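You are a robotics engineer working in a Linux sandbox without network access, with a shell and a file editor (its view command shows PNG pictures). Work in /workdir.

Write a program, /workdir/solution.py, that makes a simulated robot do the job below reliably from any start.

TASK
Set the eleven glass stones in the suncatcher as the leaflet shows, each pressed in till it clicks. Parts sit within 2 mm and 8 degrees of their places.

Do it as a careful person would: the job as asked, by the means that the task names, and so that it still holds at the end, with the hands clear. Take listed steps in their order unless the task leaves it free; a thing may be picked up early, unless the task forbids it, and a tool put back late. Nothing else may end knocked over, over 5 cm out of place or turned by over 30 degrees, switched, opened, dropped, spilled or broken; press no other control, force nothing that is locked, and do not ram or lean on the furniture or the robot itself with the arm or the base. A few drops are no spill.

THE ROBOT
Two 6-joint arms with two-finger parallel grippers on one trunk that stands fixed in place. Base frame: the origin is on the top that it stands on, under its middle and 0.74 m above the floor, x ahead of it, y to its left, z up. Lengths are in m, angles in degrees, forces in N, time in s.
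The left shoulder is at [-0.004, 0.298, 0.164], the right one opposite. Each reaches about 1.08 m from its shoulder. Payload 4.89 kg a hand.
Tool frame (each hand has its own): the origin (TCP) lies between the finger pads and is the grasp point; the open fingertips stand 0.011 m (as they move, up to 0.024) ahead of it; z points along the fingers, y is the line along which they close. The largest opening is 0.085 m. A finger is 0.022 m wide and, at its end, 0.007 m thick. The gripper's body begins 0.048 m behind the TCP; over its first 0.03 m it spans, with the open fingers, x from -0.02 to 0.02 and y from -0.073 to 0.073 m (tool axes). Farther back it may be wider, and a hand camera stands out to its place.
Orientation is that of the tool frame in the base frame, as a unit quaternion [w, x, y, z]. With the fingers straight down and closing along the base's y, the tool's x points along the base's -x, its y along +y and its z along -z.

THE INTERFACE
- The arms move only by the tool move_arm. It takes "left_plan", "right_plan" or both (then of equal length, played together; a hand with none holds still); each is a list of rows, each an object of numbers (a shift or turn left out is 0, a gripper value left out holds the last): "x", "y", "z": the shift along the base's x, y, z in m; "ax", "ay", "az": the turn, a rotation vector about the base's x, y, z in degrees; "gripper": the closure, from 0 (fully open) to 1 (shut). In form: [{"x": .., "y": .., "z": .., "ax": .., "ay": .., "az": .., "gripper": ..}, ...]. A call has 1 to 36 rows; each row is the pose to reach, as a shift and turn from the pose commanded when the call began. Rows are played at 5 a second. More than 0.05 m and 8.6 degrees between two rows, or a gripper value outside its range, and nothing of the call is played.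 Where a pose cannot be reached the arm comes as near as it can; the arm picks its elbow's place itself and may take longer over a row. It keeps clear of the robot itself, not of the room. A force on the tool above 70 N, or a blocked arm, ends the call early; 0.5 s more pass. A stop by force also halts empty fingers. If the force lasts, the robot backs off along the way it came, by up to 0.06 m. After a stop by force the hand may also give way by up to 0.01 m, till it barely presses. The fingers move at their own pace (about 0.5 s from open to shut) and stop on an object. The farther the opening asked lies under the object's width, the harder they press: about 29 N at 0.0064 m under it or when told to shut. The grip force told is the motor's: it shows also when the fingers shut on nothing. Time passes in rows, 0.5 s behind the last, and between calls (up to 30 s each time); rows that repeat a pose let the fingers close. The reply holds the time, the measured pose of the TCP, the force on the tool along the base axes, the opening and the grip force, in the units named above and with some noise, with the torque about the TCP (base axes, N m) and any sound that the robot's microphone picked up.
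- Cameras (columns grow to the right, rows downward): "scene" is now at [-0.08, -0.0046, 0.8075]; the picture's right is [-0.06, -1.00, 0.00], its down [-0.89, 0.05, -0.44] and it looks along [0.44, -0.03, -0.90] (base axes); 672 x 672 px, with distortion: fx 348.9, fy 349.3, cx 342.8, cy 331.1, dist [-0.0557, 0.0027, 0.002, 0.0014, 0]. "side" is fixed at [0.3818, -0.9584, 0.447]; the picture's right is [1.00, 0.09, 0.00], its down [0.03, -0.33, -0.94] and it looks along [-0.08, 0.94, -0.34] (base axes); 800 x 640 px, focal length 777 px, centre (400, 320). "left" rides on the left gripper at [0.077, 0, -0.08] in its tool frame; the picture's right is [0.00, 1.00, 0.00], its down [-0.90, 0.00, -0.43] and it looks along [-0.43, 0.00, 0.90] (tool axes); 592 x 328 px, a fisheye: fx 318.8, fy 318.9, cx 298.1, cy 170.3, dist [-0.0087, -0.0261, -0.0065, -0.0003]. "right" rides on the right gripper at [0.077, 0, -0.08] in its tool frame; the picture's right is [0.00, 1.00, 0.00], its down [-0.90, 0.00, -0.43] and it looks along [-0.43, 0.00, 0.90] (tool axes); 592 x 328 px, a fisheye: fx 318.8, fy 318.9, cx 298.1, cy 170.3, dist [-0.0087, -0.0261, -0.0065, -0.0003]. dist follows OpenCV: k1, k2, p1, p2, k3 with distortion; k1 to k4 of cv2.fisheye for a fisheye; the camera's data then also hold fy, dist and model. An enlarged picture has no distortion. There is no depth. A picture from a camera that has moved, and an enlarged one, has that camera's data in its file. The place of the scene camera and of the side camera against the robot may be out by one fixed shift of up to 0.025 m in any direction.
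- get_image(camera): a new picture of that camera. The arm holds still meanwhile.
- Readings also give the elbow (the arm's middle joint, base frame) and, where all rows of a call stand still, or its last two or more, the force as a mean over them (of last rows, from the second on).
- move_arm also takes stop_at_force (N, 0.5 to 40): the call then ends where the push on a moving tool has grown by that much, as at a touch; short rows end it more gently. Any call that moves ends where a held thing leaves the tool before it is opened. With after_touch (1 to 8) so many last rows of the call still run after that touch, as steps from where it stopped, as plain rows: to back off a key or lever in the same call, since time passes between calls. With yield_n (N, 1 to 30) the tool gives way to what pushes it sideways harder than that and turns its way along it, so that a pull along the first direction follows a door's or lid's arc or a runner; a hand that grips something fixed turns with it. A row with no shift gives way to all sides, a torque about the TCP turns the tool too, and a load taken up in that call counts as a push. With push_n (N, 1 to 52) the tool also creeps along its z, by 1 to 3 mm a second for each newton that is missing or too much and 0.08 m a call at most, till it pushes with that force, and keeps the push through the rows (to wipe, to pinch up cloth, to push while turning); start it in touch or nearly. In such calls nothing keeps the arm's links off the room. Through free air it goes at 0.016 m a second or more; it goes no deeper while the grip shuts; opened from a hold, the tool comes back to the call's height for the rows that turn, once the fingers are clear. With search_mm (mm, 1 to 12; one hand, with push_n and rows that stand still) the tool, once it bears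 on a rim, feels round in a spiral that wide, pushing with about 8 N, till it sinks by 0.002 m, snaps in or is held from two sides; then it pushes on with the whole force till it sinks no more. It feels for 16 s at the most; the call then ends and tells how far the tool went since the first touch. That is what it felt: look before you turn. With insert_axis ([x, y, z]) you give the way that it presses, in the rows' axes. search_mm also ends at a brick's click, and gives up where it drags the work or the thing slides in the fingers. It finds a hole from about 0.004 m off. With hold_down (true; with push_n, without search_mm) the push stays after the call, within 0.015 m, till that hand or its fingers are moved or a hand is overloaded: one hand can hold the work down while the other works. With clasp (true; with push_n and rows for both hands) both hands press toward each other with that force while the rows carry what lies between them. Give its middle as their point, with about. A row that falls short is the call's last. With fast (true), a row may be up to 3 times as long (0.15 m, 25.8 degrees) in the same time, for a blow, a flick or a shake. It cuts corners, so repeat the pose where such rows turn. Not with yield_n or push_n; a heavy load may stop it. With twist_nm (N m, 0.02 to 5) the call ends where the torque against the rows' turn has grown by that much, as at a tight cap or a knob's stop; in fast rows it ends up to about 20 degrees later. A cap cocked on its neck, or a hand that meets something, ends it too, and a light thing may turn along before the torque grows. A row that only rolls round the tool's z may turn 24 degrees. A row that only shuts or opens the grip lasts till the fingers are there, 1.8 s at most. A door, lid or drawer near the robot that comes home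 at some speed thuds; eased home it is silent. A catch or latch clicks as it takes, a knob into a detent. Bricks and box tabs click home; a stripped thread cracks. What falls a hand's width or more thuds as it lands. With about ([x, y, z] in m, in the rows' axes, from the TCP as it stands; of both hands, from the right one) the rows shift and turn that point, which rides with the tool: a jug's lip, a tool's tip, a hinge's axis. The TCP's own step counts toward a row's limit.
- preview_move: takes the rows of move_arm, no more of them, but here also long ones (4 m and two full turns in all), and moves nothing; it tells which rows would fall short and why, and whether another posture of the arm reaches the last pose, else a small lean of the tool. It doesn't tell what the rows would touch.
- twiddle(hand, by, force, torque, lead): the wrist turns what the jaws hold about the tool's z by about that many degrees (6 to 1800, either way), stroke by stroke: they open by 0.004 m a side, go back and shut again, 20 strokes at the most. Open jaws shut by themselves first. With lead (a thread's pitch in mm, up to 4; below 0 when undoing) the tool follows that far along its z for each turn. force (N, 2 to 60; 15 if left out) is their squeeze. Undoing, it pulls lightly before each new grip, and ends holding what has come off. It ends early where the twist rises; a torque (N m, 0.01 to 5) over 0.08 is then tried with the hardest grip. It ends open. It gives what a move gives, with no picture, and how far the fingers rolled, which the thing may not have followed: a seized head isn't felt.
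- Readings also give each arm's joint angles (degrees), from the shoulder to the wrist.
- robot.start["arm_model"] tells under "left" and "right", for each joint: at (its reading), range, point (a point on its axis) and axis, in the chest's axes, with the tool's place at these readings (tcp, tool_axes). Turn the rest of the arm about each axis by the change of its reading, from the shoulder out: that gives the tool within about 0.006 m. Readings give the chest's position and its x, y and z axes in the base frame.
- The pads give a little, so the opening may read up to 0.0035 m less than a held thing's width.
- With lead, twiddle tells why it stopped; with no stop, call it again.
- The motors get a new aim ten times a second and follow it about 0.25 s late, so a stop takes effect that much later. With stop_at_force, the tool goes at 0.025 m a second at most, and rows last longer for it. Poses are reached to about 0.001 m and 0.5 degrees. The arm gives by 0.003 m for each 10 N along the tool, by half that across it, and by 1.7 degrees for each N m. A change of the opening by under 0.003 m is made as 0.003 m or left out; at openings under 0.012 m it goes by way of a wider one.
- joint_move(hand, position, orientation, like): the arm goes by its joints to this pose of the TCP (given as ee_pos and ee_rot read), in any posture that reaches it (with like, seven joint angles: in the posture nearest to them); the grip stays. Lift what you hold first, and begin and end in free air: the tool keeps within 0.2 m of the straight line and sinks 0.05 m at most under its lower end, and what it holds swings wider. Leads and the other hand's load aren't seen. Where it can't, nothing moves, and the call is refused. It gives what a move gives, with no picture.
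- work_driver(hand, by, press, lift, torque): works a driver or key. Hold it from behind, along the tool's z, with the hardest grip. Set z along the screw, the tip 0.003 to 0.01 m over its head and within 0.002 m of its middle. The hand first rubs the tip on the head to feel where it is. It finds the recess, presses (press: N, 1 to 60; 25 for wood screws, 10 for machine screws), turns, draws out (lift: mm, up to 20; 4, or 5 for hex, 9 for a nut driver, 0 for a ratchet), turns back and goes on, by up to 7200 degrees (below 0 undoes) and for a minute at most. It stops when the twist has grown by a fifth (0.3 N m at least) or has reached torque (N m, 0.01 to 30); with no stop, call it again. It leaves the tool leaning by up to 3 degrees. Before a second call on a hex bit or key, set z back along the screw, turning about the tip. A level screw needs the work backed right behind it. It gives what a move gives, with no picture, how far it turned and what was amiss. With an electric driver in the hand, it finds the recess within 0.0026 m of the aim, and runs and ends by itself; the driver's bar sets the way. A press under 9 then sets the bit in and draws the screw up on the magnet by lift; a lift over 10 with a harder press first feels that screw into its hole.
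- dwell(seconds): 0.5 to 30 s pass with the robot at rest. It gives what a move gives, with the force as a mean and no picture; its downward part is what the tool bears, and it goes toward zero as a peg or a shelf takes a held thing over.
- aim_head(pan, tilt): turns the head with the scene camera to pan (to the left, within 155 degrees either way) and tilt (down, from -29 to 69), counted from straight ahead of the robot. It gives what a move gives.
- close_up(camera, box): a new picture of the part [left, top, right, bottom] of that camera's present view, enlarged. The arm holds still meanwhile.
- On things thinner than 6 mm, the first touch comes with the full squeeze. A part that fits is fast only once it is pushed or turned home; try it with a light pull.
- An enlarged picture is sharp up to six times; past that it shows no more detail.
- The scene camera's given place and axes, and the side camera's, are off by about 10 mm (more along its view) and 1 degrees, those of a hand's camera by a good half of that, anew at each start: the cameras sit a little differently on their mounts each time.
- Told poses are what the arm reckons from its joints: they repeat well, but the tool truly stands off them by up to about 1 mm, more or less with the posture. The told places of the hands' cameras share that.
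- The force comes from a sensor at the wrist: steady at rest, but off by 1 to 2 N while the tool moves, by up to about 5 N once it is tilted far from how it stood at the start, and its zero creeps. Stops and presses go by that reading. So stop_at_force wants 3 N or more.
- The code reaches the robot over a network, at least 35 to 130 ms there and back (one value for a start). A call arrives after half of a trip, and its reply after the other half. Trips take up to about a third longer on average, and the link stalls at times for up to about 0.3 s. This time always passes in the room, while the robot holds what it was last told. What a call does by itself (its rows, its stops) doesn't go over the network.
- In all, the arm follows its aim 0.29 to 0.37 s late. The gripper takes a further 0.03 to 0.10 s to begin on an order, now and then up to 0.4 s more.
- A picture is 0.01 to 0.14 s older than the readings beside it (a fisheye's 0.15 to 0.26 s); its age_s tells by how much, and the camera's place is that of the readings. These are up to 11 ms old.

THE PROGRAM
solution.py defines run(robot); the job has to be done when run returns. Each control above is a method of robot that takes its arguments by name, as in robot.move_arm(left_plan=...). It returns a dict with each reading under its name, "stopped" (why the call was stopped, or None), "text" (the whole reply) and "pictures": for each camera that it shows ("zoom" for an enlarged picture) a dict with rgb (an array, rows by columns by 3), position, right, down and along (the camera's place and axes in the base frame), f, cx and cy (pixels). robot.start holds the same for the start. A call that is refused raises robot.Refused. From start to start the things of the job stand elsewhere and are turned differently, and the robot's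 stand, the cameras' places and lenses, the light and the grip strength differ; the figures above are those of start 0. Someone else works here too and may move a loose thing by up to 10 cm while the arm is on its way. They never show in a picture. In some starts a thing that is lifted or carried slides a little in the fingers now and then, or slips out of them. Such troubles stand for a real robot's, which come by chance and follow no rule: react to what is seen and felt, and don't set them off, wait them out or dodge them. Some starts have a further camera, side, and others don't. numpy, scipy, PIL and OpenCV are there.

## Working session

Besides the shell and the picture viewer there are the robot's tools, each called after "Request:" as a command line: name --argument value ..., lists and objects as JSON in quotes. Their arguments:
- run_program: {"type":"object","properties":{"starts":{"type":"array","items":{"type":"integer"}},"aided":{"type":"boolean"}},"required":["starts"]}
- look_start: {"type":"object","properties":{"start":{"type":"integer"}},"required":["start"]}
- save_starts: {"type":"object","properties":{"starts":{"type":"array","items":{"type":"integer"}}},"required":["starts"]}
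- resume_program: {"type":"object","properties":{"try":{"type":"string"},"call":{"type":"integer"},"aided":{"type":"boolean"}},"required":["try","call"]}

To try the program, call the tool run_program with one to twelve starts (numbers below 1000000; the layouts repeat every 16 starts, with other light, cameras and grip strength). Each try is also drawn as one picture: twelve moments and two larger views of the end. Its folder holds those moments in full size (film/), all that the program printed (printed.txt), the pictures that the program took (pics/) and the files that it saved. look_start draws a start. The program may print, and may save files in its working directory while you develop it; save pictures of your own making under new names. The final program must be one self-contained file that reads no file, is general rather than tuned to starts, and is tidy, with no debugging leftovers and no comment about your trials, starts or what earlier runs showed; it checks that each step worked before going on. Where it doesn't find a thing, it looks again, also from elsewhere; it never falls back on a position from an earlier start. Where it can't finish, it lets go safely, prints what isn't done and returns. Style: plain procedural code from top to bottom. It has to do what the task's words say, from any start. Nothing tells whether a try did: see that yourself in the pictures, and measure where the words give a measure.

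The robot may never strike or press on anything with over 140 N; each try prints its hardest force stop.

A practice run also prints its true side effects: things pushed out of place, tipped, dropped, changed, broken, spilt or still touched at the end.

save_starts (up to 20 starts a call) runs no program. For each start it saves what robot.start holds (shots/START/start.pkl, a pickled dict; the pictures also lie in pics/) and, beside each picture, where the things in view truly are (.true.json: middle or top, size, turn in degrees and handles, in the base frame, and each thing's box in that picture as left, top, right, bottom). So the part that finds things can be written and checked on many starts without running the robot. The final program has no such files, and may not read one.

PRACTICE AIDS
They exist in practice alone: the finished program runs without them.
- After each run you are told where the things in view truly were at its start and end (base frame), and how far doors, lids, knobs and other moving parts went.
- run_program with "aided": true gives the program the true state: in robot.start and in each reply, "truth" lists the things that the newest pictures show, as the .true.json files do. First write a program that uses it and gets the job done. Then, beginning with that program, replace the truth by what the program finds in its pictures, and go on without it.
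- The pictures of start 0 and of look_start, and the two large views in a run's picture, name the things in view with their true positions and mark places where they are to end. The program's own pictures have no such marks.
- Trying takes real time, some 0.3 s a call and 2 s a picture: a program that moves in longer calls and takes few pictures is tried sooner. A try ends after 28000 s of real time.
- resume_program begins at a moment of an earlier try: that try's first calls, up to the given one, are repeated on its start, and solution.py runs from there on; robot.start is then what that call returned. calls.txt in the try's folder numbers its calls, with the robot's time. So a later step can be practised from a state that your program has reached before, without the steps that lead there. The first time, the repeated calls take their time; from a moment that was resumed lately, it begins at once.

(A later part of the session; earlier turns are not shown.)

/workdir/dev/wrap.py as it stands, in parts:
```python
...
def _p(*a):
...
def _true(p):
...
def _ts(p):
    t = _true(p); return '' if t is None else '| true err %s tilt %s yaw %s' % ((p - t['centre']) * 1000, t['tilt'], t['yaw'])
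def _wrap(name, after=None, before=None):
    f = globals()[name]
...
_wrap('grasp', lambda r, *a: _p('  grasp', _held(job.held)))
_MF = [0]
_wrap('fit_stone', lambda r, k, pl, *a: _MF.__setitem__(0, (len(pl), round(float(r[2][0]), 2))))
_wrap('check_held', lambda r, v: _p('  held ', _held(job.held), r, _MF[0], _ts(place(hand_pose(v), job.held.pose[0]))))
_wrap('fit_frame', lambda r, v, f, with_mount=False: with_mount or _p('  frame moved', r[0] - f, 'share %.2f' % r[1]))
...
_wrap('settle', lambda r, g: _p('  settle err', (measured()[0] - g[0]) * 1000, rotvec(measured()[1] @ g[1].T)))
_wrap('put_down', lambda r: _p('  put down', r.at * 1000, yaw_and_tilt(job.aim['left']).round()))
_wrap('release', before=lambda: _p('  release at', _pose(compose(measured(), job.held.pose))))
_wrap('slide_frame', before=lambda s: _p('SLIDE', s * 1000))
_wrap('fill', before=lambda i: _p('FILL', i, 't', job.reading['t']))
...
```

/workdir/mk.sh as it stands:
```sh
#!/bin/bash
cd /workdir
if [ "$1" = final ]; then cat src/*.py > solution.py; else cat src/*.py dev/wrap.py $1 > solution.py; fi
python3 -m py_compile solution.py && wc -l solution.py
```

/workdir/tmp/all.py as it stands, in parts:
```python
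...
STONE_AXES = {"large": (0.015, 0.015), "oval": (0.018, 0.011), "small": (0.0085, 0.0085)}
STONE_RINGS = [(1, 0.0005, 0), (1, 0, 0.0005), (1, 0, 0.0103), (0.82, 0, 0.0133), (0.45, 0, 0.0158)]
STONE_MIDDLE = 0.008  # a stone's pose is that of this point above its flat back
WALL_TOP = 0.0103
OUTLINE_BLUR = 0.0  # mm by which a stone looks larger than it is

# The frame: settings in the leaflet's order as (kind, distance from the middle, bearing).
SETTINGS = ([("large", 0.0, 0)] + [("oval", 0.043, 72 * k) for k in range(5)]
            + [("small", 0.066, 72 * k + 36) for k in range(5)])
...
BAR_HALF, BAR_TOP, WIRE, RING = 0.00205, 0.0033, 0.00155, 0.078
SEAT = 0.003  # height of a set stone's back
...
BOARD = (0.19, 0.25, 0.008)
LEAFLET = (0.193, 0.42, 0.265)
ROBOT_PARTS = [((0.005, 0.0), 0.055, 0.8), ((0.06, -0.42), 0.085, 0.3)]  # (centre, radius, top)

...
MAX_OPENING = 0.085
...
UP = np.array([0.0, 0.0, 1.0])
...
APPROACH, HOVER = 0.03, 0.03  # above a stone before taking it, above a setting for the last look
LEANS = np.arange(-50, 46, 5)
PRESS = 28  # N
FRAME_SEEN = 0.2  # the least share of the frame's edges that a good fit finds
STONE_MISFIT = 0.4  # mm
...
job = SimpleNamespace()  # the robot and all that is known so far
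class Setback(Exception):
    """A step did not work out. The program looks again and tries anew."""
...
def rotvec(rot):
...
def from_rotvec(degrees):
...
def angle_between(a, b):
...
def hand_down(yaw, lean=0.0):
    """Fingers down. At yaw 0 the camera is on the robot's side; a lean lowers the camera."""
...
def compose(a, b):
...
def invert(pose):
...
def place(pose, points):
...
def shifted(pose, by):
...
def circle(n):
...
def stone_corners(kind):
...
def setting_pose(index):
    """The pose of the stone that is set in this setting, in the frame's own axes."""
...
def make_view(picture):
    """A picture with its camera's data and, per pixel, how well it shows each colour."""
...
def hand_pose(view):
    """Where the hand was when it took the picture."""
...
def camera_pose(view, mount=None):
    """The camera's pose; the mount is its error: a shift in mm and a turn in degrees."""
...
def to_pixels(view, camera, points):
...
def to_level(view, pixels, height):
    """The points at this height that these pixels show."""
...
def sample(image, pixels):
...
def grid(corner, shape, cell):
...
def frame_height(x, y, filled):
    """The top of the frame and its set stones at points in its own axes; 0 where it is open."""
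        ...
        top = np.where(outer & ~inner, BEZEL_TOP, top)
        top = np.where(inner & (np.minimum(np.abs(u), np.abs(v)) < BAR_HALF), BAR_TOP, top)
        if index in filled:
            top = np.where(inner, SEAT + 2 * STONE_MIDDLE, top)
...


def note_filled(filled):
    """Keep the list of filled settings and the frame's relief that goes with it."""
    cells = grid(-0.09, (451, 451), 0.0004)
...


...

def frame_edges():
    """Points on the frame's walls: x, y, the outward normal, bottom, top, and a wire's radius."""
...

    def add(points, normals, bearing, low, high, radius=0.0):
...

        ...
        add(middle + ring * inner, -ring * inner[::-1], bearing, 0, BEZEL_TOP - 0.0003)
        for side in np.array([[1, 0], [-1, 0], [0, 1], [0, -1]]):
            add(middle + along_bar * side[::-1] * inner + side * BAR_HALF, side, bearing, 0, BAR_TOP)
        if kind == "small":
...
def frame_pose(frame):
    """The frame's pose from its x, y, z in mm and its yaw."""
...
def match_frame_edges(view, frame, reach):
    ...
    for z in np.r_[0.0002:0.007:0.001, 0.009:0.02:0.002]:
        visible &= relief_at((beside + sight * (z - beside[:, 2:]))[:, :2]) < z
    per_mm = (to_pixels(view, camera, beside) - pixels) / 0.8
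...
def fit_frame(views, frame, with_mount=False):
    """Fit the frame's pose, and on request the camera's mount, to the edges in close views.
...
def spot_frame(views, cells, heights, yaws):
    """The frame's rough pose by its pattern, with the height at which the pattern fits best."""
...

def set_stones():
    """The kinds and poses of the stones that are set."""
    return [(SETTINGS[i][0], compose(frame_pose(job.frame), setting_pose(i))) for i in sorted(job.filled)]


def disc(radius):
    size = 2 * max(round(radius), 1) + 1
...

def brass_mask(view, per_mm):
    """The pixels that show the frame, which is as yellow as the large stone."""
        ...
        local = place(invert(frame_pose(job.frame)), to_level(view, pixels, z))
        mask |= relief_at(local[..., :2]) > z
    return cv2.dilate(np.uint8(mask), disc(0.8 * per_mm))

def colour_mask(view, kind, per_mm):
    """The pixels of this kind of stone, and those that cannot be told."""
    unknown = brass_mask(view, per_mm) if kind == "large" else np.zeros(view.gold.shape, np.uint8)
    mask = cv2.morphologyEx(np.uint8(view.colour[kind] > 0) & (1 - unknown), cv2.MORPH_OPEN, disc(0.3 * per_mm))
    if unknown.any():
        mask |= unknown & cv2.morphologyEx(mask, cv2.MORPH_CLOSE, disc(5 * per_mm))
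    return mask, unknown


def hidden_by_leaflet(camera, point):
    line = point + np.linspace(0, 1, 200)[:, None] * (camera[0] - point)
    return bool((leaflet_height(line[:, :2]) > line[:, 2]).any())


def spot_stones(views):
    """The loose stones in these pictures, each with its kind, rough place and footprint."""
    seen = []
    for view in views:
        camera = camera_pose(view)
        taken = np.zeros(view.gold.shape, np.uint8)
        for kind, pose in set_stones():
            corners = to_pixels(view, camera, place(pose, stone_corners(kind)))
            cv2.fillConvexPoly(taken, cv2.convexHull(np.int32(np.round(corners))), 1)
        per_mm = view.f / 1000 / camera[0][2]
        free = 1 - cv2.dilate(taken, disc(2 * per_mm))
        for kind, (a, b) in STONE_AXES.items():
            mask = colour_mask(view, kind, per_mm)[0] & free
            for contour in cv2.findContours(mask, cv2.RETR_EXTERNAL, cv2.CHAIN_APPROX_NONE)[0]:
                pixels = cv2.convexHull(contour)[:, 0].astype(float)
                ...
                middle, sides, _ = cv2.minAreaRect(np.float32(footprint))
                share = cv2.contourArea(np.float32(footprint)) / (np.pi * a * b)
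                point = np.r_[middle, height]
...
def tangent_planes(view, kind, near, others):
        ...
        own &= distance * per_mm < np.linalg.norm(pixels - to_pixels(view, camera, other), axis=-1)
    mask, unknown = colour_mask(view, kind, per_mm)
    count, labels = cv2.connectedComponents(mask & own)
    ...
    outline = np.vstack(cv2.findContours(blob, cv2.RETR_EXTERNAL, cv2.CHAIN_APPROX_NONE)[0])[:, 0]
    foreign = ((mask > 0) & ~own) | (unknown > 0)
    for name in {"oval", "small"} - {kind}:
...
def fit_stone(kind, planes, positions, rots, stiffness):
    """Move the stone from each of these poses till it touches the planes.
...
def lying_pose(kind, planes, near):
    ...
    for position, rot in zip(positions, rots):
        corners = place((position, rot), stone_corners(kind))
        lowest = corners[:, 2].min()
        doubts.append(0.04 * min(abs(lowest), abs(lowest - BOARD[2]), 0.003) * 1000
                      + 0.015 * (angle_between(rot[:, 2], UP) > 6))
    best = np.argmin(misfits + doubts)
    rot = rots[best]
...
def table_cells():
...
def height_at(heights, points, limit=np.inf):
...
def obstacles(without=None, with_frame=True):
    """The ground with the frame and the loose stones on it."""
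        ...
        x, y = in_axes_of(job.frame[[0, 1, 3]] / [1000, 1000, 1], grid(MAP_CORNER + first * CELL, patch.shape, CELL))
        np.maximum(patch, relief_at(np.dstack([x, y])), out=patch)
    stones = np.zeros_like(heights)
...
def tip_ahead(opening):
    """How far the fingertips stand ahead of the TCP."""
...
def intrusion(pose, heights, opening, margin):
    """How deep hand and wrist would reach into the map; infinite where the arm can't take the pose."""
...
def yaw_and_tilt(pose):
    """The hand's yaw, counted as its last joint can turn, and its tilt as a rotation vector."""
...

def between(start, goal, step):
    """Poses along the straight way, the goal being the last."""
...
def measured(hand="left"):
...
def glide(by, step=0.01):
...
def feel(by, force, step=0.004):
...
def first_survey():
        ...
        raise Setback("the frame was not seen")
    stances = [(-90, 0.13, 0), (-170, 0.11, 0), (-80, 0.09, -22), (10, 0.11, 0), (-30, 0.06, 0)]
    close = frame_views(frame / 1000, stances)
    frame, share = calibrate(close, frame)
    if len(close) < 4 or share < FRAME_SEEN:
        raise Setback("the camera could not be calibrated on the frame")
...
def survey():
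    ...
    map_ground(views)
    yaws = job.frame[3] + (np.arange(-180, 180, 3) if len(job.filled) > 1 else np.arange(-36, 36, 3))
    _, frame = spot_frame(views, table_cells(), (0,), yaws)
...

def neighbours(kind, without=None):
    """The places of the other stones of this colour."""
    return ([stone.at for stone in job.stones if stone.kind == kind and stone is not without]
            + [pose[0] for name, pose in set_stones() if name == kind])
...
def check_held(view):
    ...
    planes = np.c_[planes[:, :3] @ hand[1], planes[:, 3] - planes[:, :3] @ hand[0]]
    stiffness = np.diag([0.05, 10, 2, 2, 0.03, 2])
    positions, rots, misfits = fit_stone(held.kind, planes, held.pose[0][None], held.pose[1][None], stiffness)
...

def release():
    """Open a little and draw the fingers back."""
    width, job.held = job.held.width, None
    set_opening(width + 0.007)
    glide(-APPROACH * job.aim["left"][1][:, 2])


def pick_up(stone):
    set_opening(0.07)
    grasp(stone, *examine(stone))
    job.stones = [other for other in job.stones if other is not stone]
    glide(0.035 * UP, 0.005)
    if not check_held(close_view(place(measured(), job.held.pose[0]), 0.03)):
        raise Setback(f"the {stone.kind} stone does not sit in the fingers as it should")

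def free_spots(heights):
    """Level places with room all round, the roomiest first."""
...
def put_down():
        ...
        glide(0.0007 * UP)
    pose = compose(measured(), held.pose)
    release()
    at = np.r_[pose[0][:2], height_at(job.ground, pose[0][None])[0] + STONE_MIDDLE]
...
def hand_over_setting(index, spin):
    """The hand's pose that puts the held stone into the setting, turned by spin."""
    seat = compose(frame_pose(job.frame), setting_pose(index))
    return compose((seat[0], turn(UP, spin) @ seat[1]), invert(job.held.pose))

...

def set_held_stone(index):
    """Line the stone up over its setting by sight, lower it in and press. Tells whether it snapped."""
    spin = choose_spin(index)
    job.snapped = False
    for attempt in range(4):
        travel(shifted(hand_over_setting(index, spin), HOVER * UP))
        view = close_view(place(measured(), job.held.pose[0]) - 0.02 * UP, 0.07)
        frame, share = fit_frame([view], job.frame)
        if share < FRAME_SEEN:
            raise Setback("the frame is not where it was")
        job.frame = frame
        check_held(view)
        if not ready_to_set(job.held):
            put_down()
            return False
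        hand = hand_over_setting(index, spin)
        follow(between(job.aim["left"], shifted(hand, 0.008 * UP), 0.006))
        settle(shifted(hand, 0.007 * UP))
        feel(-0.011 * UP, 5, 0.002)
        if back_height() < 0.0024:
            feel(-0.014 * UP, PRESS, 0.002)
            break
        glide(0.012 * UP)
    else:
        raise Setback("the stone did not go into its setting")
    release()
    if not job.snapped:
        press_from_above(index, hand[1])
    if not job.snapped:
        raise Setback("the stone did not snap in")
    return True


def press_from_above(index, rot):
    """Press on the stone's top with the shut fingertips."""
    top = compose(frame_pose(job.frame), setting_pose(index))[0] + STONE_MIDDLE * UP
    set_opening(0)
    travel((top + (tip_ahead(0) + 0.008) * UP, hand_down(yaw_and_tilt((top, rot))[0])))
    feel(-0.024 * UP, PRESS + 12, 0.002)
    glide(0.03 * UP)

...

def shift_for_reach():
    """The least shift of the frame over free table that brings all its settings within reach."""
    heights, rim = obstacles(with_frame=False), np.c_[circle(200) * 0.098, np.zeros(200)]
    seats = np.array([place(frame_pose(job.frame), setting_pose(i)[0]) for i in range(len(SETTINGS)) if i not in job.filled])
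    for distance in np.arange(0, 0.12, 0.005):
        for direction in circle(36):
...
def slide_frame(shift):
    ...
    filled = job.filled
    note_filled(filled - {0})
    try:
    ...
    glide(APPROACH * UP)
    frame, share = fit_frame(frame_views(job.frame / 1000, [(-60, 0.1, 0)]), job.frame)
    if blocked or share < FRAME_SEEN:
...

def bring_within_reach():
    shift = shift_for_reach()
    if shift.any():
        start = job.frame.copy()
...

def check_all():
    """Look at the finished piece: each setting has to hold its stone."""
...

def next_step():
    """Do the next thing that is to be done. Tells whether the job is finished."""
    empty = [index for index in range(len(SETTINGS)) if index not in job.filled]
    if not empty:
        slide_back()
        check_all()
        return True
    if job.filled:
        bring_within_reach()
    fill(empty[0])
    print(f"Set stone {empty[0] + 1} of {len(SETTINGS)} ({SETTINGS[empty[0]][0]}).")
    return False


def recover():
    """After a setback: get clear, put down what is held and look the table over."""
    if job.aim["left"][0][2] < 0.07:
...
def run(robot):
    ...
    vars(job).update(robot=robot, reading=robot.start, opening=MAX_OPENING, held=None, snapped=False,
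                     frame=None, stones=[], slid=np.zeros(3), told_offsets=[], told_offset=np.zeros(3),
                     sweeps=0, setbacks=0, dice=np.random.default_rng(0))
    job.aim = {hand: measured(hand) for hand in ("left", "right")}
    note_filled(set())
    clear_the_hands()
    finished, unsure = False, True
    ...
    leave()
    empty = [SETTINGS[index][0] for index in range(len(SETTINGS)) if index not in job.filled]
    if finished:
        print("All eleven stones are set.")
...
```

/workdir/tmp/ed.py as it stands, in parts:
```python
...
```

```bash
cd /workdir/tmp && cat > e.py <<'E'
from ed import *
sub('10','''STONE_RINGS = [(1, 0.0005, 0), (1, 0, 0.0005), (1, 0, 0.0103), (0.82, 0, 0.0133), (0.45, 0, 0.0158)]''',
'''STONE_RINGS = [(1, 0.0011, 0), (1, 0, 0.0011), (1, 0, 0.0108), (0.82, 0, 0.0136), (0.46, 0, 0.0154)]''')
sub('10','''WALL_TOP = 0.0103
OUTLINE_BLUR = 0.0  # mm by which a stone looks larger than it is
''','''WALL_TOP, STONE_TOP = STONE_RINGS[2][2], STONE_RINGS[4][2]
OUTLINE_BLUR = -0.08  # mm by which a stone looks larger than it is
''')
sub('10','''ROBOT_PARTS = [((0.005, 0.0), 0.055, 0.8), ((0.06, -0.42), 0.085, 0.3)]  # (centre, radius, top)''',
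'''ROBOT_PARTS = [((0.005, 0.0), 0.05, 0.14),  # the head's foot, its pole and the right arm's foot
               ((-0.02, 0.0), 0.025, 0.8),  # as (centre, radius, top)
               ((0.06, -0.42), 0.085, 0.3)]''')
sub('10','PRESS = 28  # N','PRESS, FIRM_PRESS = 28, 40  # N')

# the stones on the frame
sub('45','''def disc(radius):''','''def on_frame(point):
    return np.linalg.norm(point[:2] - job.frame[:2] / 1000) < RING + 0.012


def setting_under(kind, pose):
    """The open setting in whose mouth a stone with this pose stands, or None."""
    for index in set(range(len(SETTINGS))) - job.filled:
        off, rot = compose(invert(seat_pose(index)), pose)
        square = angle_between(rot[:, 2], UP) < 8 and (kind != "oval" or abs(rot[0, 0]) > 0.98)
        if SETTINGS[index][0] == kind and square and np.hypot(*off[:2]) < 0.002 and abs(off[2]) < 0.0028:
            return index
    return None


def seen_filled(view):
    """Those of the filled settings in which this picture shows the right colour."""
    seen = set()
    for index, (kind, pose) in zip(sorted(job.filled), set_stones()):
        dome = to_pixels(view, camera_pose(view), place(pose, stone_corners(kind)[32:] * [0.75, 0.75, 1]))
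        if np.mean(sample(view.colour[kind], dome) > 0) > 0.5:
            seen.add(index)
    return seen


def disc(radius):''')
sub('45','''def set_stones():
    """The kinds and poses of the stones that are set."""
    return [(SETTINGS[i][0], compose(frame_pose(job.frame), setting_pose(i))) for i in sorted(job.filled)]
''','''def seat_pose(index):
    """The pose of the stone that is set in this setting."""
    return compose(frame_pose(job.frame), setting_pose(index))


def set_stones():
    """The kinds and poses of the stones that are set."""
    return [(SETTINGS[index][0], seat_pose(index)) for index in sorted(job.filled)]


def empty_settings():
    return [index for index in range(len(SETTINGS)) if index not in job.filled]
''')
sub('45','for index in set(range(len(SETTINGS))) - job.filled:','for index in empty_settings():')
sub('45','''        for kind, (a, b) in STONE_AXES.items():
            mask = colour_mask(view, kind, per_mm)[0] & free
''','''        for kind in sorted({SETTINGS[index][0] for index in empty_settings()}):
            mask = colour_mask(view, kind, per_mm)[0] & free
''')
sub('45','share = cv2.contourArea(np.float32(footprint)) / (np.pi * a * b)','share = cv2.contourArea(np.float32(footprint)) / (np.pi * np.prod(STONE_AXES[kind]))')
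sub('45','''        corners = place((position, rot), stone_corners(kind))
        lowest = corners[:, 2].min()
        doubts.append(0.04 * min(abs(lowest), abs(lowest - BOARD[2]), 0.003) * 1000
                      + 0.015 * (angle_between(rot[:, 2], UP) > 6))
''','''        lowest = place((position, rot), stone_corners(kind))[:, 2].min()
        floating = 0 if on_frame(near) else min(abs(lowest), abs(lowest - BOARD[2]), 0.003)
        doubts.append(40 * floating + 0.015 * (angle_between(rot[:, 2], UP) > 6))
''')

# routes that bow out
cut('50','def between(','zzzz' and None,'''def between(start, goal, step, bow=0.0):
    """Poses along the way, the goal being the last. The way is straight or bows out ahead."""
    a, b = yaw_and_tilt(start), yaw_and_tilt(goal)
    length = np.linalg.norm(goal[0] - start[0]) + np.pi * bow
    count = int(max(length / step, (abs(b[0] - a[0]) + np.linalg.norm(b[1:] - a[1:])) / 8)) + 1
    poses = []
    for share in np.arange(1, count + 1) / count:
        angles = a + share * (b - a)
        position = start[0] + share * (goal[0] - start[0]) + [bow * np.sin(np.pi * share), 0, 0]
        poses.append((position, from_rotvec(angles[1:]) @ hand_down(angles[0])))
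    return poses


def route(goal):
    """The way to a pose: up as far as is needed, across, and down. None if there is no way."""
    start, heights = job.aim["left"], obstacles()
    step = 0.02 if job.held else 0.04
    for level in (0, 0.055, 0.07, 0.09, 0.12, 0.16, 0.2, 0.26, 0.32):
        up, over = [shifted(pose, UP * max(level - pose[0][2], 0)) for pose in (start, goal)]
        for bow in (0, 0.06, -0.06, 0.13):
            across = [up] + between(up, over, 0.015, bow)
            if all(intrusion(pose, heights, job.opening, 0.008) < -0.012 for pose in across):
                rise = between(start, up, step) + [up] if level > start[0][2] else []
                sink = [over] + between(over, goal, step) if level > goal[0][2] else []
                return rise + between(up, over, step, bow) + sink
    return None
''')

sub('70','stances = [(-90, 0.13, 0), (-170,','stances = [(-90, 0.3, 0), (-90, 0.13, 0), (-170,')
sub('70','if len(close) < 4 or','if len(close) < 5 or')
cut('70','    yaws = job.frame[3] +','\n\ndef neighbours','''    _, frame = spot_frame(views, table_cells(), (0,), job.frame[3] + np.arange(-36, 36, 3))
    job.stones = spot_stones(views + [check_frame(frame)])


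def check_frame(frame):
    """Look at the frame from close by, note its pose and which stones are in it. Gives the picture."""
    views = frame_views(frame / 1000, [(-60, 0.13, 0)])
    frame, share = fit_frame(views, fit_frame(views, frame)[0])
    if share < FRAME_SEEN:
        raise Setback("the frame was not seen where it should be")
    job.frame = frame
    note_filled(seen_filled(views[0]))
    return views[0]
''')
cut('70','    stiffness = np.diag([0.05, 10, 2, 2, 0.03, 2])',None,'''    for stiffness, limit in (([0.05, 10, 20, 20, 20, 20], 0.2), ([0.05, 10, 1, 2, 0.03, 0.1], STONE_MISFIT)):
        positions, rots, misfits = fit_stone(held.kind, planes, held.pose[0][None], held.pose[1][None],
                                             np.diag(stiffness))
        if misfits[0] < limit:
            held.pose = positions[0], rots[0]
            return True
    return False


def look_at_held():
    return check_held(close_view(place(measured(), job.held.pose[0]), 0.03))
''')
cut('80','def pick_up(','def free_spots','''def pick_up(stone, pose, planes):
    """Take the stone and lift it. Tells whether it was seen to sit in the fingers."""
    grasp(stone, pose, planes)
    job.stones = [other for other in job.stones if other is not stone]
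    glide(0.035 * UP, 0.005)
    return look_at_held()


''')
cut('80','def release(','def pick_up','''def release():
    """Open a little and draw the fingers back."""
    width, job.held = job.held.width, None
    set_opening(width + 0.007)
    glide(-APPROACH * job.aim["left"][1][:, 2])


def note_loose(kind, at):
    footprint = at[:2] + circle(12) * STONE_AXES[kind][0]
    job.stones.append(SimpleNamespace(kind=kind, at=at, footprint=footprint))


''')
cut('80','    pose = compose(measured(), held.pose)\n    release()',None,'''    at = place(measured(), held.pose[0])
    note_loose(held.kind, np.r_[at[:2], height_at(job.ground, at[None])[0] + STONE_MIDDLE])
    release()
''')
sub('90','''    seat = compose(frame_pose(job.frame), setting_pose(index))
''','''    seat = seat_pose(index)
''')
cut('90','def set_held_stone','def shift_for_reach','''def set_held_stone(index):
    """Line the stone up over its setting by sight and press it in. Tells whether it snapped.

    If it didn't, it is left as the last of the loose stones: in the setting or on the table.
    """
    spin = choose_spin(index)
    job.snapped = False
    for attempt in range(3):
        travel(shifted(hand_over_setting(index, spin), HOVER * UP))
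        view = close_view(place(measured(), job.held.pose[0]) - 0.02 * UP, 0.07)
        frame, share = fit_frame([view], job.frame)
        if share < FRAME_SEEN:
            raise Setback("the frame is not where it was")
        job.frame = frame
        if not check_held(view) and attempt:
            travel(shifted(hand_over_setting(index, spin), 0.12 * UP))
            look_at_held()
        if not ready_to_set(job.held):
            break
        hand = hand_over_setting(index, spin)
        travel(shifted(hand, (HOVER - 0.005) * UP))
        if feel(shifted(hand, 0.008 * UP)[0] - job.aim["left"][0], 6):
            raise Setback("something lies in the setting")
        settle(shifted(hand, 0.007 * UP))
        feel(-0.022 * UP, PRESS, 0.002)
        if job.snapped or abs(back_height()) < 0.0016:
            if not job.snapped:
                note_loose(job.held.kind, seat_pose(index)[0])
            release()
            return job.snapped
        glide(0.012 * UP)
    put_down()
    return False


def press_from_above(stone, pose):
    """Press a stone that stands in its setting home with the shut fingertips."""
    top = pose[0] + (STONE_TOP - STONE_MIDDLE) * UP
    set_opening(0)
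    travel((top + (tip_ahead(0) + 0.015) * UP, hand_down(yaw_and_tilt(job.aim["left"])[0])))
    job.snapped = False
    feel(-0.033 * UP, FIRM_PRESS, 0.002)
    above_seat = measured()[0][2] - tip_ahead(0) - STONE_TOP - SEAT
    glide(0.03 * UP)
    if not job.snapped and abs(above_seat) > 0.0016:
        raise Setback("the stone did not snap in")
    job.stones = [other for other in job.stones if other is not stone]


def next_stone(kind):
    """A stone that lies on the frame, else the loose one of this kind that has the most room.

    After setbacks chance has a say too.
    """
    def merit(stone):
        gaps = [np.linalg.norm(other.at - stone.at) for other in job.stones if other is not stone]
        return min(gaps + [0.06]) + 0.15 * on_frame(stone.at) + 0.1 * job.dice.random() * job.setbacks

    stones = [stone for stone in job.stones if stone.kind == kind or on_frame(stone.at)]
    if not stones:
        raise Setback(f"no loose {kind} stone was seen")
    return max(stones, key=merit)


def fill(index):
    """Bring a stone into this setting, turning it dome up first where that is needed.

    A stone that lies on the frame comes first: it is pressed home, set or put aside.
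    """
    kind = SETTINGS[index][0]
    stone = next_stone(kind)
    for rounds in range(6):
        set_opening(0.07)
        pose, planes = examine(stone)
        under = setting_under(stone.kind, pose)
        if under is not None and job.setbacks < 3:
            press_from_above(stone, pose)
            note_filled(job.filled | {under})
            return
        seen = pick_up(stone, pose, planes)
        if stone.kind != kind:
            put_down()
            return
        if not ready_to_set(job.held) or (not seen and rounds < 2):
            put_down()
        elif set_held_stone(index):
            note_filled(job.filled | {index})
            return
        stone = job.stones[-1]
    raise Setback(f"the {kind} stone could not be brought into its setting")


''')
sub('90','''    seats = np.array([place(frame_pose(job.frame), setting_pose(i)[0]) for i in range(len(SETTINGS)) if i not in job.filled])
''','''    seats = [seat_pose(index)[0] for index in empty_settings()]
''')
cut('90','    frame, share = fit_frame(frame_views(job.frame / 1000, [(-60, 0.1, 0)])','\n\ndef bring_within','''    check_frame(job.frame)
    if blocked:
        raise Setback("the frame did not slide as it should")
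''')
cut('90','def check_all','def recover','''def next_step():
    """Do the next thing that is to be done. Tells whether the job is finished."""
    if empty_settings():
        if 0 in job.filled:
            bring_within_reach()
        fill(empty_settings()[0])
        return False
    slide_back()
    set_opening(MAX_OPENING)
    check_frame(job.frame)
    if empty_settings():
        raise Setback("a setting is empty")
    return True


''')
sub('90','''    empty = [SETTINGS[index][0] for index in range(len(SETTINGS)) if index not in job.filled]
''','''    empty = [SETTINGS[index][0] for index in empty_settings()]
''')
W='/workdir/dev/wrap.py'
sub(W,"_wrap('put_down', lambda r: _p('  put down', r.at * 1000,","_wrap('put_down', lambda r: _p('  put down', job.stones[-1].at * 1000,")
sub(W,"_MF = [0]\n_wrap('fit_stone', lambda r, k, pl, *a: _MF.__setitem__(0, (len(pl), round(float(r[2][0]), 2))))","_MF = []\n_wrap('fit_stone', lambda r, k, pl, *a: _MF.append((len(pl), round(float(r[2][0]), 2))))")
sub(W,"r, _MF[0], _ts(place(hand_pose(v), job.held.pose[0]))))","r, _MF, _ts(place(hand_pose(v), job.held.pose[0])), _th(v)), lambda v: _MF.clear())")
sub(W,"def _wrap(","""def _th(v):
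    h = hand_pose(v); t = _true(place(h, job.held.pose[0]))
    return '' if t is None else 'inhand %s' % (place(invert(h), np.array(t['centre'])) * 1000).round(1)
def _wrap(""")
sub(W,"_wrap('slide_frame',","_wrap('check_frame', lambda r, f: _p('  check frame', job.frame, sorted(job.filled)))\n_wrap('slide_frame',")
E
python3 e.py && cd .. && ./mk.sh && python3 - <<'E'
import sys; sys.path.insert(0,'tmp')
from common import *
L=runlog('008_start1'); ns=sorted(L)
import re
for line in open('runs/008_start1/trace.txt'):
    m=re.match(r'\[(\d+)\] survey frame \[(.*?)\]',line)
    if m and int(m[1])<700:
        v=runview('008_start1',L[int(m[1])]); job.frame=np.array(m[2].split(),float); f=job.filled; note_filled(set(range(11)))
        print(m[1],sorted(f),[round(float(np.mean(sample(v.colour[k],to_pixels(v,camera_pose(v),place(p,stone_corners(k)[32:]*[.75,.75,1])))>0)),2) for k,p in set_stones()])
E
```

```text
1517 solution.py
93 [] [0.62, 0.0, 0.0, 0.0, 0.0, 0.0, 0.0, 0.0, 0.0, 0.0, 0.0]
152 [0] [0.77, 0.0, 0.0, 0.0, 0.0, 0.0, 0.0, 0.0, 0.0, 0.0, 0.0]
191 [0] [0.77, 0.0, 0.0, 0.0, 0.0, 0.0, 0.0, 0.0, 0.0, 0.0, 0.0]
430 [0, 1, 2, 3, 4, 5, 6, 7] [0.92, 1.0, 1.0, 1.0, 1.0, 1.0, 1.0, 0.0, 0.0, 0.0, 0.9]
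446 [0, 1, 2, 3, 4, 5, 6, 7] [0.69, 1.0, 1.0, 1.0, 1.0, 1.0, 0.88, 1.0, 0.0, 0.0, 0.0]
462 [0, 1, 2, 3, 4, 5, 6, 7] [0.71, 1.0, 1.0, 1.0, 1.0, 1.0, 0.9, 1.0, 0.0, 0.0, 0.0]
478 [0, 1, 2, 3, 4, 5, 6, 7] [0.94, 1.0, 1.0, 1.0, 0.98, 1.0, 0.0, 0.0, 0.0, 0.92, 1.0]
594 [0, 1, 2, 3, 4, 5, 6, 7, 8] [0.71, 1.0, 1.0, 1.0, 1.0, 1.0, 0.0, 0.0, 0.98, 0.88, 0.0]
610 [0, 1, 2, 3, 4, 5, 6, 7, 8] [0.92, 1.0, 1.0, 1.0, 1.0, 1.0, 0.0, 0.98, 0.92, 0.0, 0.0]
675 [0, 1, 2, 3, 4, 5, 6, 7, 8, 9] [0.73, 1.0, 1.0, 1.0, 1.0, 1.0, 0.9, 1.0, 0.0, 0.0, 0.98]
```

```bash
cd /workdir/tmp && cat > e.py <<'E'
from ed import *
cut('40','def note_filled','def frame_edges','''@lru_cache(maxsize=32)
def relief(filled):
    cells = grid(-0.09, (451, 451), 0.0004)
    return frame_height(cells[..., 0], cells[..., 1], filled)


def relief_at(points, filled):
    return map_coordinates(relief(frozenset(filled)), np.moveaxis((points + 0.09) / 0.0004, -1, 0), order=0)


''')
sub('40','relief_at((beside + sight * (z - beside[:, 2:]))[:, :2]) < z','relief_at((beside + sight * (z - beside[:, 2:]))[:, :2], job.filled) < z')
sub('45','relief_at(local[..., :2]) > z','relief_at(local[..., :2], ()) > z')
cut('45','def seen_filled','def disc','')
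sub('45','def hidden_by_leaflet','''def seen_filled(view):
    """Those of the filled settings in which this picture shows the right colour."""
    camera, seen = camera_pose(view), set()
    for index, (kind, pose) in zip(sorted(job.filled), set_stones()):
        points = np.vstack([stone_corners(kind) * [share, share, 1] for share in (0.4, 0.6, 0.8)])
        pixels = to_pixels(view, camera, place(pose, points))
        mask, unknown = colour_mask(view, kind, view.f / 1000 / np.linalg.norm(pose[0] - camera[0]))
        clear = sample(np.float32(unknown), pixels) == 0
        if (sample(np.float32(mask), pixels[clear]) > 0.5).sum() >= 0.3 * clear.sum():
            seen.add(index)
    return seen


def hidden_by_leaflet''')
sub('50','relief_at(np.dstack([x, y]))','relief_at(np.dstack([x, y]), job.filled)')
sub('70','note_filled(seen_filled(views[0]))','job.filled = seen_filled(views[0])')
sub('90','note_filled(job.filled | {under})','job.filled = job.filled | {under}')
sub('90','note_filled(job.filled | {index})','job.filled = job.filled | {index}')
sub('90','note_filled(filled - {0})','job.filled = filled - {0}')
sub('90','        note_filled(filled)\n','        job.filled = filled\n')
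sub('90','    note_filled(set())\n','')
sub('90','frame=None, stones=[],','frame=None, filled=set(), stones=[],')
sub('/workdir/tmp/common.py',"KN=","def note_filled(f): job.filled=set(f)\nKN=")
E
python3 e.py && cd .. && ./mk.sh && python3 - <<'E'
import sys; sys.path.insert(0,'tmp')
from common import *
L=runlog('008_start1'); ns=sorted(L)
import re
for line in open('runs/008_start1/trace.txt'):
    m=re.match(r'\[(\d+)\] survey frame \[(.*?)\]',line)
    if m and int(m[1])<700:
        v=runview('008_start1',L[int(m[1])]); job.frame=np.array(m[2].split(),float); f=job.filled; note_filled(set(range(11)))
        k,pose=set_stones()[0]; camera=camera_pose(v)
        points = np.vstack([stone_corners(k) * [share, share, 1] for share in (0.4, 0.6, 0.8)])
        pixels = to_pixels(v, camera, place(pose, points))
        mask, unknown = colour_mask(v, k, v.f / 1000 / np.linalg.norm(pose[0] - camera[0]))
        clear = sample(np.float32(unknown), pixels) == 0
        print(m[1],sorted(f),seen_filled(v),clear.sum(),(sample(np.float32(mask), pixels[clear]) > 0.5).mean())
E
```

```text
1519 solution.py
93 [] {0} 84 0.6428571428571429
152 [0] {0} 85 0.9176470588235294
191 [0] {0} 84 0.9047619047619048
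430 [0, 1, 2, 3, 4, 5, 6, 7] {0, 1, 2, 3, 4, 5, 6, 10} 79 0.9240506329113924
446 [0, 1, 2, 3, 4, 5, 6, 7] {0, 1, 2, 3, 4, 5, 6, 7} 86 0.7906976744186046
462 [0, 1, 2, 3, 4, 5, 6, 7] {0, 1, 2, 3, 4, 5, 6, 7} 83 0.8072289156626506
478 [0, 1, 2, 3, 4, 5, 6, 7] {0, 1, 2, 3, 4, 5, 9, 10} 82 0.9512195121951219
594 [0, 1, 2, 3, 4, 5, 6, 7, 8] {0, 1, 2, 3, 4, 5, 8, 9} 80 0.8
610 [0, 1, 2, 3, 4, 5, 6, 7, 8] {0, 1, 2, 3, 4, 5, 7, 8} 86 0.8953488372093024
675 [0, 1, 2, 3, 4, 5, 6, 7, 8, 9] {0, 1, 2, 3, 4, 5, 6, 7, 10} 84 0.8452380952380952
```

```bash
cd /workdir && python3 - <<'E'
import sys; sys.path.insert(0,'tmp')
from common import *
L=runlog('008_start1'); ns=sorted(L)
import re
ims=[]
for line in open('runs/008_start1/trace.txt'):
    m=re.match(r'\[(\d+)\] survey frame \[(.*?)\]',line)
    if m and int(m[1]) in (93,446):
        v=runview('008_start1',L[int(m[1])]); job.frame=np.array(m[2].split(),float); note_filled(set(range(11)))
        k,pose=set_stones()[0]; camera=camera_pose(v)
        mask, unknown = colour_mask(v, k, v.f / 1000 / np.linalg.norm(pose[0] - camera[0]))
        c=np.int32(to_pixels(v,camera,pose[0])); s=np.s_[c[1]-90:c[1]+90,c[0]-90:c[0]+90]
        g=np.uint8(np.clip(v.gold*128+64,0,255))
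        ims.append(np.hstack([v.rgb[s][...,::-1],np.dstack([g[s]]*3),np.dstack([unknown[s]*255,mask[s]*255,np.uint8(v.colour['large'][s]>0)*255])]))
        print(np.percentile(v.gold[c[1]-30:c[1]+30,c[0]-30:c[0]+30],[5,25,50,75,95]))
cv2.imwrite('tmp/a.png',cv2.resize(np.vstack(ims),None,fx=2,fy=2))
E
```

```text
[-0.029 -0.002  0.255  0.426  0.507]
[0.151 0.233 0.764 1.09  1.218]
```

View /workdir/tmp/a.png

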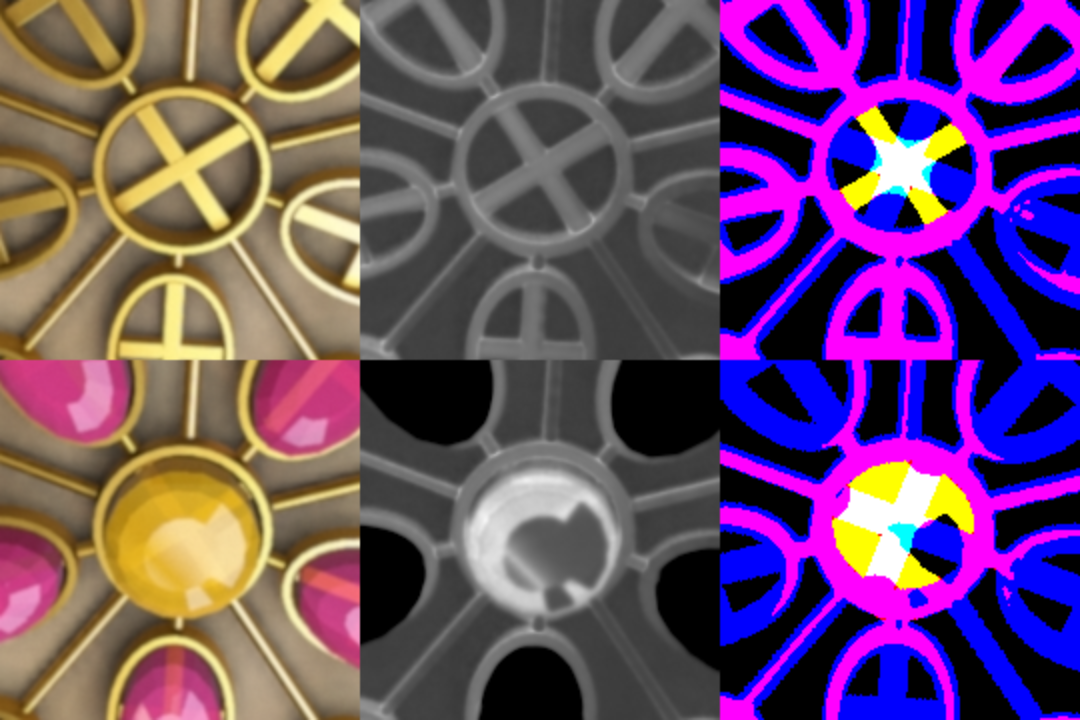

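```bash
cd /workdir && python3 - <<'E'
import sys; sys.path.insert(0,'tmp')
from common import *
cal=pickle.load(open('tmp/cal.pkl','rb'))
ims=[]
for s in STARTS:
    L=load(s); note_filled(set()); job.mount,job.frame,job.leaflet,job.board=cal[s]
    br=[];st=[]
    for l in L[5:10]:
        v=make_view(l['pic']); m=brass_mask(v,3)>0; br.append(np.percentile(v.gold[m&(v.gold>.2)],[50,90,99,99.9]))
    for l in L[10:]:
        if KN[l['stone']['name']]=='large':
            v=make_view(l['pic']); c=to_pixels(v,camera_pose(v),np.array(l['stone']['centre'])); r=v.f*.014/np.linalg.norm(camera_pose(v)[0]-l['stone']['centre'])
            m=np.linalg.norm(grid(0,v.gold.shape,1)[...,::-1]-c,axis=-1)<r
            st.append(np.percentile(v.gold[m],[5,25,50,75]))
    print(s,'brass',np.max(br,0).round(2),'stone',np.round(st,2).tolist())
E
```

```text
1 brass [0.41 0.61 0.96 1.16] stone [[0.03, 0.88, 1.14, 1.31], [0.16, 0.25, 0.99, 1.07]]
2 brass [0.44 0.7  0.99 1.25] stone [[0.14, 0.97, 1.05, 1.09], [0.12, 0.3, 0.91, 1.05]]
3 brass [0.45 0.69 1.01 1.22] stone [[0.15, 0.24, 1.03, 1.1], [0.14, 1.01, 1.06, 1.08]]
4 brass [0.45 0.7  1.12 1.53] stone [[0.17, 0.94, 1.04, 1.07], [0.15, 0.44, 0.9, 1.02]]
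6 brass [0.47 0.76 1.03 1.25] stone [[0.17, 0.97, 1.27, 1.33], [0.18, 1.02, 1.21, 1.26]]
7 brass [0.46 0.74 1.06 1.41] stone [[0.35, 1.07, 1.17, 1.24], [0.26, 1.21, 1.26, 1.32]]
9 brass [0.47 0.75 1.17 1.39] stone [[0.09, 0.39, 1.03, 1.14], [0.1, 1.03, 1.13, 1.16]]
11 brass [0.48 0.68 1.01 1.26] stone [[-0.0, 0.63, 0.8, 0.85], [-0.03, 0.4, 0.73, 0.86]]
12 brass [0.45 0.7  1.06 1.28] stone [[0.11, 0.97, 1.12, 1.17], [0.16, 0.41, 1.0, 1.16]]
14 brass [0.45 0.6  0.97 1.21] stone [[0.09, 1.01, 1.08, 1.1], [-0.01, -0.01, -0.0, 0.0]]
```

```bash
cd /workdir/tmp && cat > e.py <<'E'
from ed import *
cut('45','def brass_mask','def hidden_by_leaflet','''def colour_mask(view, kind, per_mm):
    """The pixels of this kind of stone. Against the brass frame only a deep yellow counts."""
    mask = cv2.morphologyEx(np.uint8(view.colour[kind] > 0), cv2.MORPH_OPEN, disc(0.3 * per_mm))
    if kind == "large":
        pixels = grid(0, mask.shape, 1)[..., ::-1]
        brass = np.linalg.norm(to_level(view, pixels, WIRE) - job.frame[:3] / 1000, axis=-1) < 0.102
        deep = cv2.morphologyEx(np.uint8(view.gold > 0.65), cv2.MORPH_OPEN, disc(1.2 * per_mm))
        mask = np.where(brass, deep, mask)
    return mask


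def seen_filled(view):
    """Those of the filled settings in which this picture shows the right colour."""
    camera, seen = camera_pose(view), set()
    for index, (kind, pose) in zip(sorted(job.filled), set_stones()):
        points = np.vstack([stone_corners(kind)[32:] * [share, share, 1] for share in (0.5, 0.7, 0.9)])
        mask = colour_mask(view, kind, view.f / 1000 / np.linalg.norm(pose[0] - camera[0]))
        if np.mean(sample(np.float32(mask), to_pixels(view, camera, place(pose, points))) > 0.5) > 0.2:
            seen.add(index)
    return seen


''')
sub('45','colour_mask(view, kind, per_mm)[0] & free','colour_mask(view, kind, per_mm) & free')
sub('45','mask, unknown = colour_mask(view, kind, per_mm)','mask = colour_mask(view, kind, per_mm)')
sub('45','foreign = ((mask > 0) & ~own) | (unknown > 0)','foreign = (mask > 0) & ~own')
sub('40','''        for side in np.array([[1, 0], [-1, 0], [0, 1], [0, -1]]):
''','''        for side in np.array([[1, 0], [-1, 0], [0, 1], [0, -1]] if distance else []):
''')
sub('40','''        top = np.where(inner & (np.minimum(np.abs(u), np.abs(v)) < BAR_HALF), BAR_TOP, top)
''','''        bars = np.minimum(np.abs(u), np.abs(v)) if distance else radius / 4
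        top = np.where(inner & (bars < BAR_HALF), BAR_TOP, top)
''')
E
python3 e.py && cd .. && ./mk.sh && cat tmp/t3.py && python3 - <<'E'
import sys; sys.path.insert(0,'tmp')
from common import *
L=runlog('008_start1'); ns=sorted(L)
import re
ims=[]
for line in open('runs/008_start1/trace.txt'):
    m=re.match(r'\[(\d+)\] survey frame \[(.*?)\]',line)
    if m and int(m[1])<700:
        v=runview('008_start1',L[int(m[1])]); job.frame=np.array(m[2].split(),float); f=job.filled; note_filled(set(range(11)))
        k,pose=set_stones()[0]; camera=camera_pose(v)
        points = np.vstack([stone_corners(k)[32:] * [share, share, 1] for share in (0.5, 0.7, 0.9)])
        mask= colour_mask(v, k, v.f / 1000 / np.linalg.norm(pose[0] - camera[0]))
        print(m[1],sorted(f),seen_filled(v),(sample(np.float32(mask), to_pixels(v, camera, place(pose, points))) > 0.5).mean())
for n in (46,49,55,61,67,110,113):
    v=runview('008_start1',L[n]); p0=job.held.pose
    ok=check_held(v); print(n,ok,(job.held.pose[0]-p0[0])*1000,rotvec(job.held.pose[1]@p0[1].T))
    at=place(hand_pose(v),job.held.pose[0]); camera=camera_pose(v); per=v.f/1000/np.linalg.norm(at-camera[0]); mask=colour_mask(v,'large',per)
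    im=v.rgb[...,::-1].copy(); cv2.drawContours(im,cv2.findContours(mask,cv2.RETR_LIST,cv2.CHAIN_APPROX_NONE)[0],-1,(255,0,0),1)
    c=to_pixels(v,camera,at); ims.append(cv2.resize(cv2.getRectSubPix(im,(int(per*60),)*2,tuple(map(float,c))),(380,380)))
cv2.imwrite('tmp/a.png',np.vstack([np.hstack(ims[:4]),np.hstack(ims[3:])]))
E
```

```text
1510 solution.py
from common import *
cal=pickle.load(open('tmp/cal.pkl','rb'))
KN={'large round stone':'large','oval stone':'oval','small round stone':'small'}
for s in STARTS:
    L=load(s); V=[make_view(l['pic']) for l in L]; note_filled(set()); job.mount,job.frame,job.leaflet,job.board=cal[s]
    t=time.time(); map_ground(V[:5]); st=spot_stones(V[:5]); t=time.time()-t
    T=[x for x in L[0]['start'] if x['name'] in KN]
    e=[min([np.linalg.norm(x.at[:2]-y['centre'][:2]) for x in st if x.kind==KN[y['name']]]+[9])*1000 for y in T]
    print(s,len(st),'err',np.round(e,1),'share',np.round([min(x.share for x in st),max(x.share for x in st)],2),'%.1fs'%t)
    for i in range(10,len(L),2):
        y=L[i]['stone']; k=KN[y['name']]; near=np.array(y['centre'])+[.002,-.002,0]
        oth=[x.at for x in st if x.kind==k and np.linalg.norm(x.at-near)>.015]
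        t=time.time(); P=[tangent_planes(v,k,near,oth) for v in V[i:i+2]]
        if any(p is None for p in P): print('    none',k); continue
        (p,R),m=lying_pose(k,np.vstack(P),near); t=time.time()-t
        c=place((p,R),stone_corners(k)); pl=np.vstack(P); g=((c@pl[:,:3].T).max(0)-pl[:,3])*1000
        print('    %-5s n %d err %s tilt %.0f (%d) yaw %.1f low %.2f misfit %.3f bias %.2f %.1fs'%(k,len(pl),((p-y['centre'])*1000).round(1),angle_between(R[:,2],UP),y['tilt'],(np.degrees(np.arctan2(R[1,0],R[0,0]))-y['yaw']+90)%180-90 if k=='oval' else 0,c[:,2].min()*1000,m,np.median(g),t))
93 [] set() 0.0
152 [0] {0} 0.3680555555555556
191 [0] {0} 0.3611111111111111
430 [0, 1, 2, 3, 4, 5, 6, 7] {0, 1, 2, 3, 4, 5, 6, 10} 0.3888888888888889
446 [0, 1, 2, 3, 4, 5, 6, 7] {0, 1, 2, 3, 4, 5, 6, 7} 0.3958333333333333
462 [0, 1, 2, 3, 4, 5, 6, 7] {0, 1, 2, 3, 4, 5, 6, 7} 0.3819444444444444
478 [0, 1, 2, 3, 4, 5, 6, 7] {0, 1, 2, 3, 4, 5, 9, 10} 0.3888888888888889
594 [0, 1, 2, 3, 4, 5, 6, 7, 8] {0, 1, 2, 3, 4, 5, 8, 9} 0.4166666666666667
610 [0, 1, 2, 3, 4, 5, 6, 7, 8] {0, 1, 2, 3, 4, 5, 7, 8} 0.3958333333333333
675 [0, 1, 2, 3, 4, 5, 6, 7, 8, 9] {0, 1, 2, 3, 4, 5, 6, 7, 10} 0.375
46 True [0.455 0.06  0.022] [-0.002  0.004  0.   ]
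49 False [0. 0. 0.] [0. 0. 0.]
55 False [0. 0. 0.] [0. 0. 0.]
61 False [0. 0. 0.] [0. 0. 0.]
67 False [0. 0. 0.] [0. 0. 0.]
110 True [0.227 0.096 0.02 ] [-0.002  0.004 -0.   ]
113 True [1.085 0.01  0.181] [-0.012 -0.341  0.048]
```

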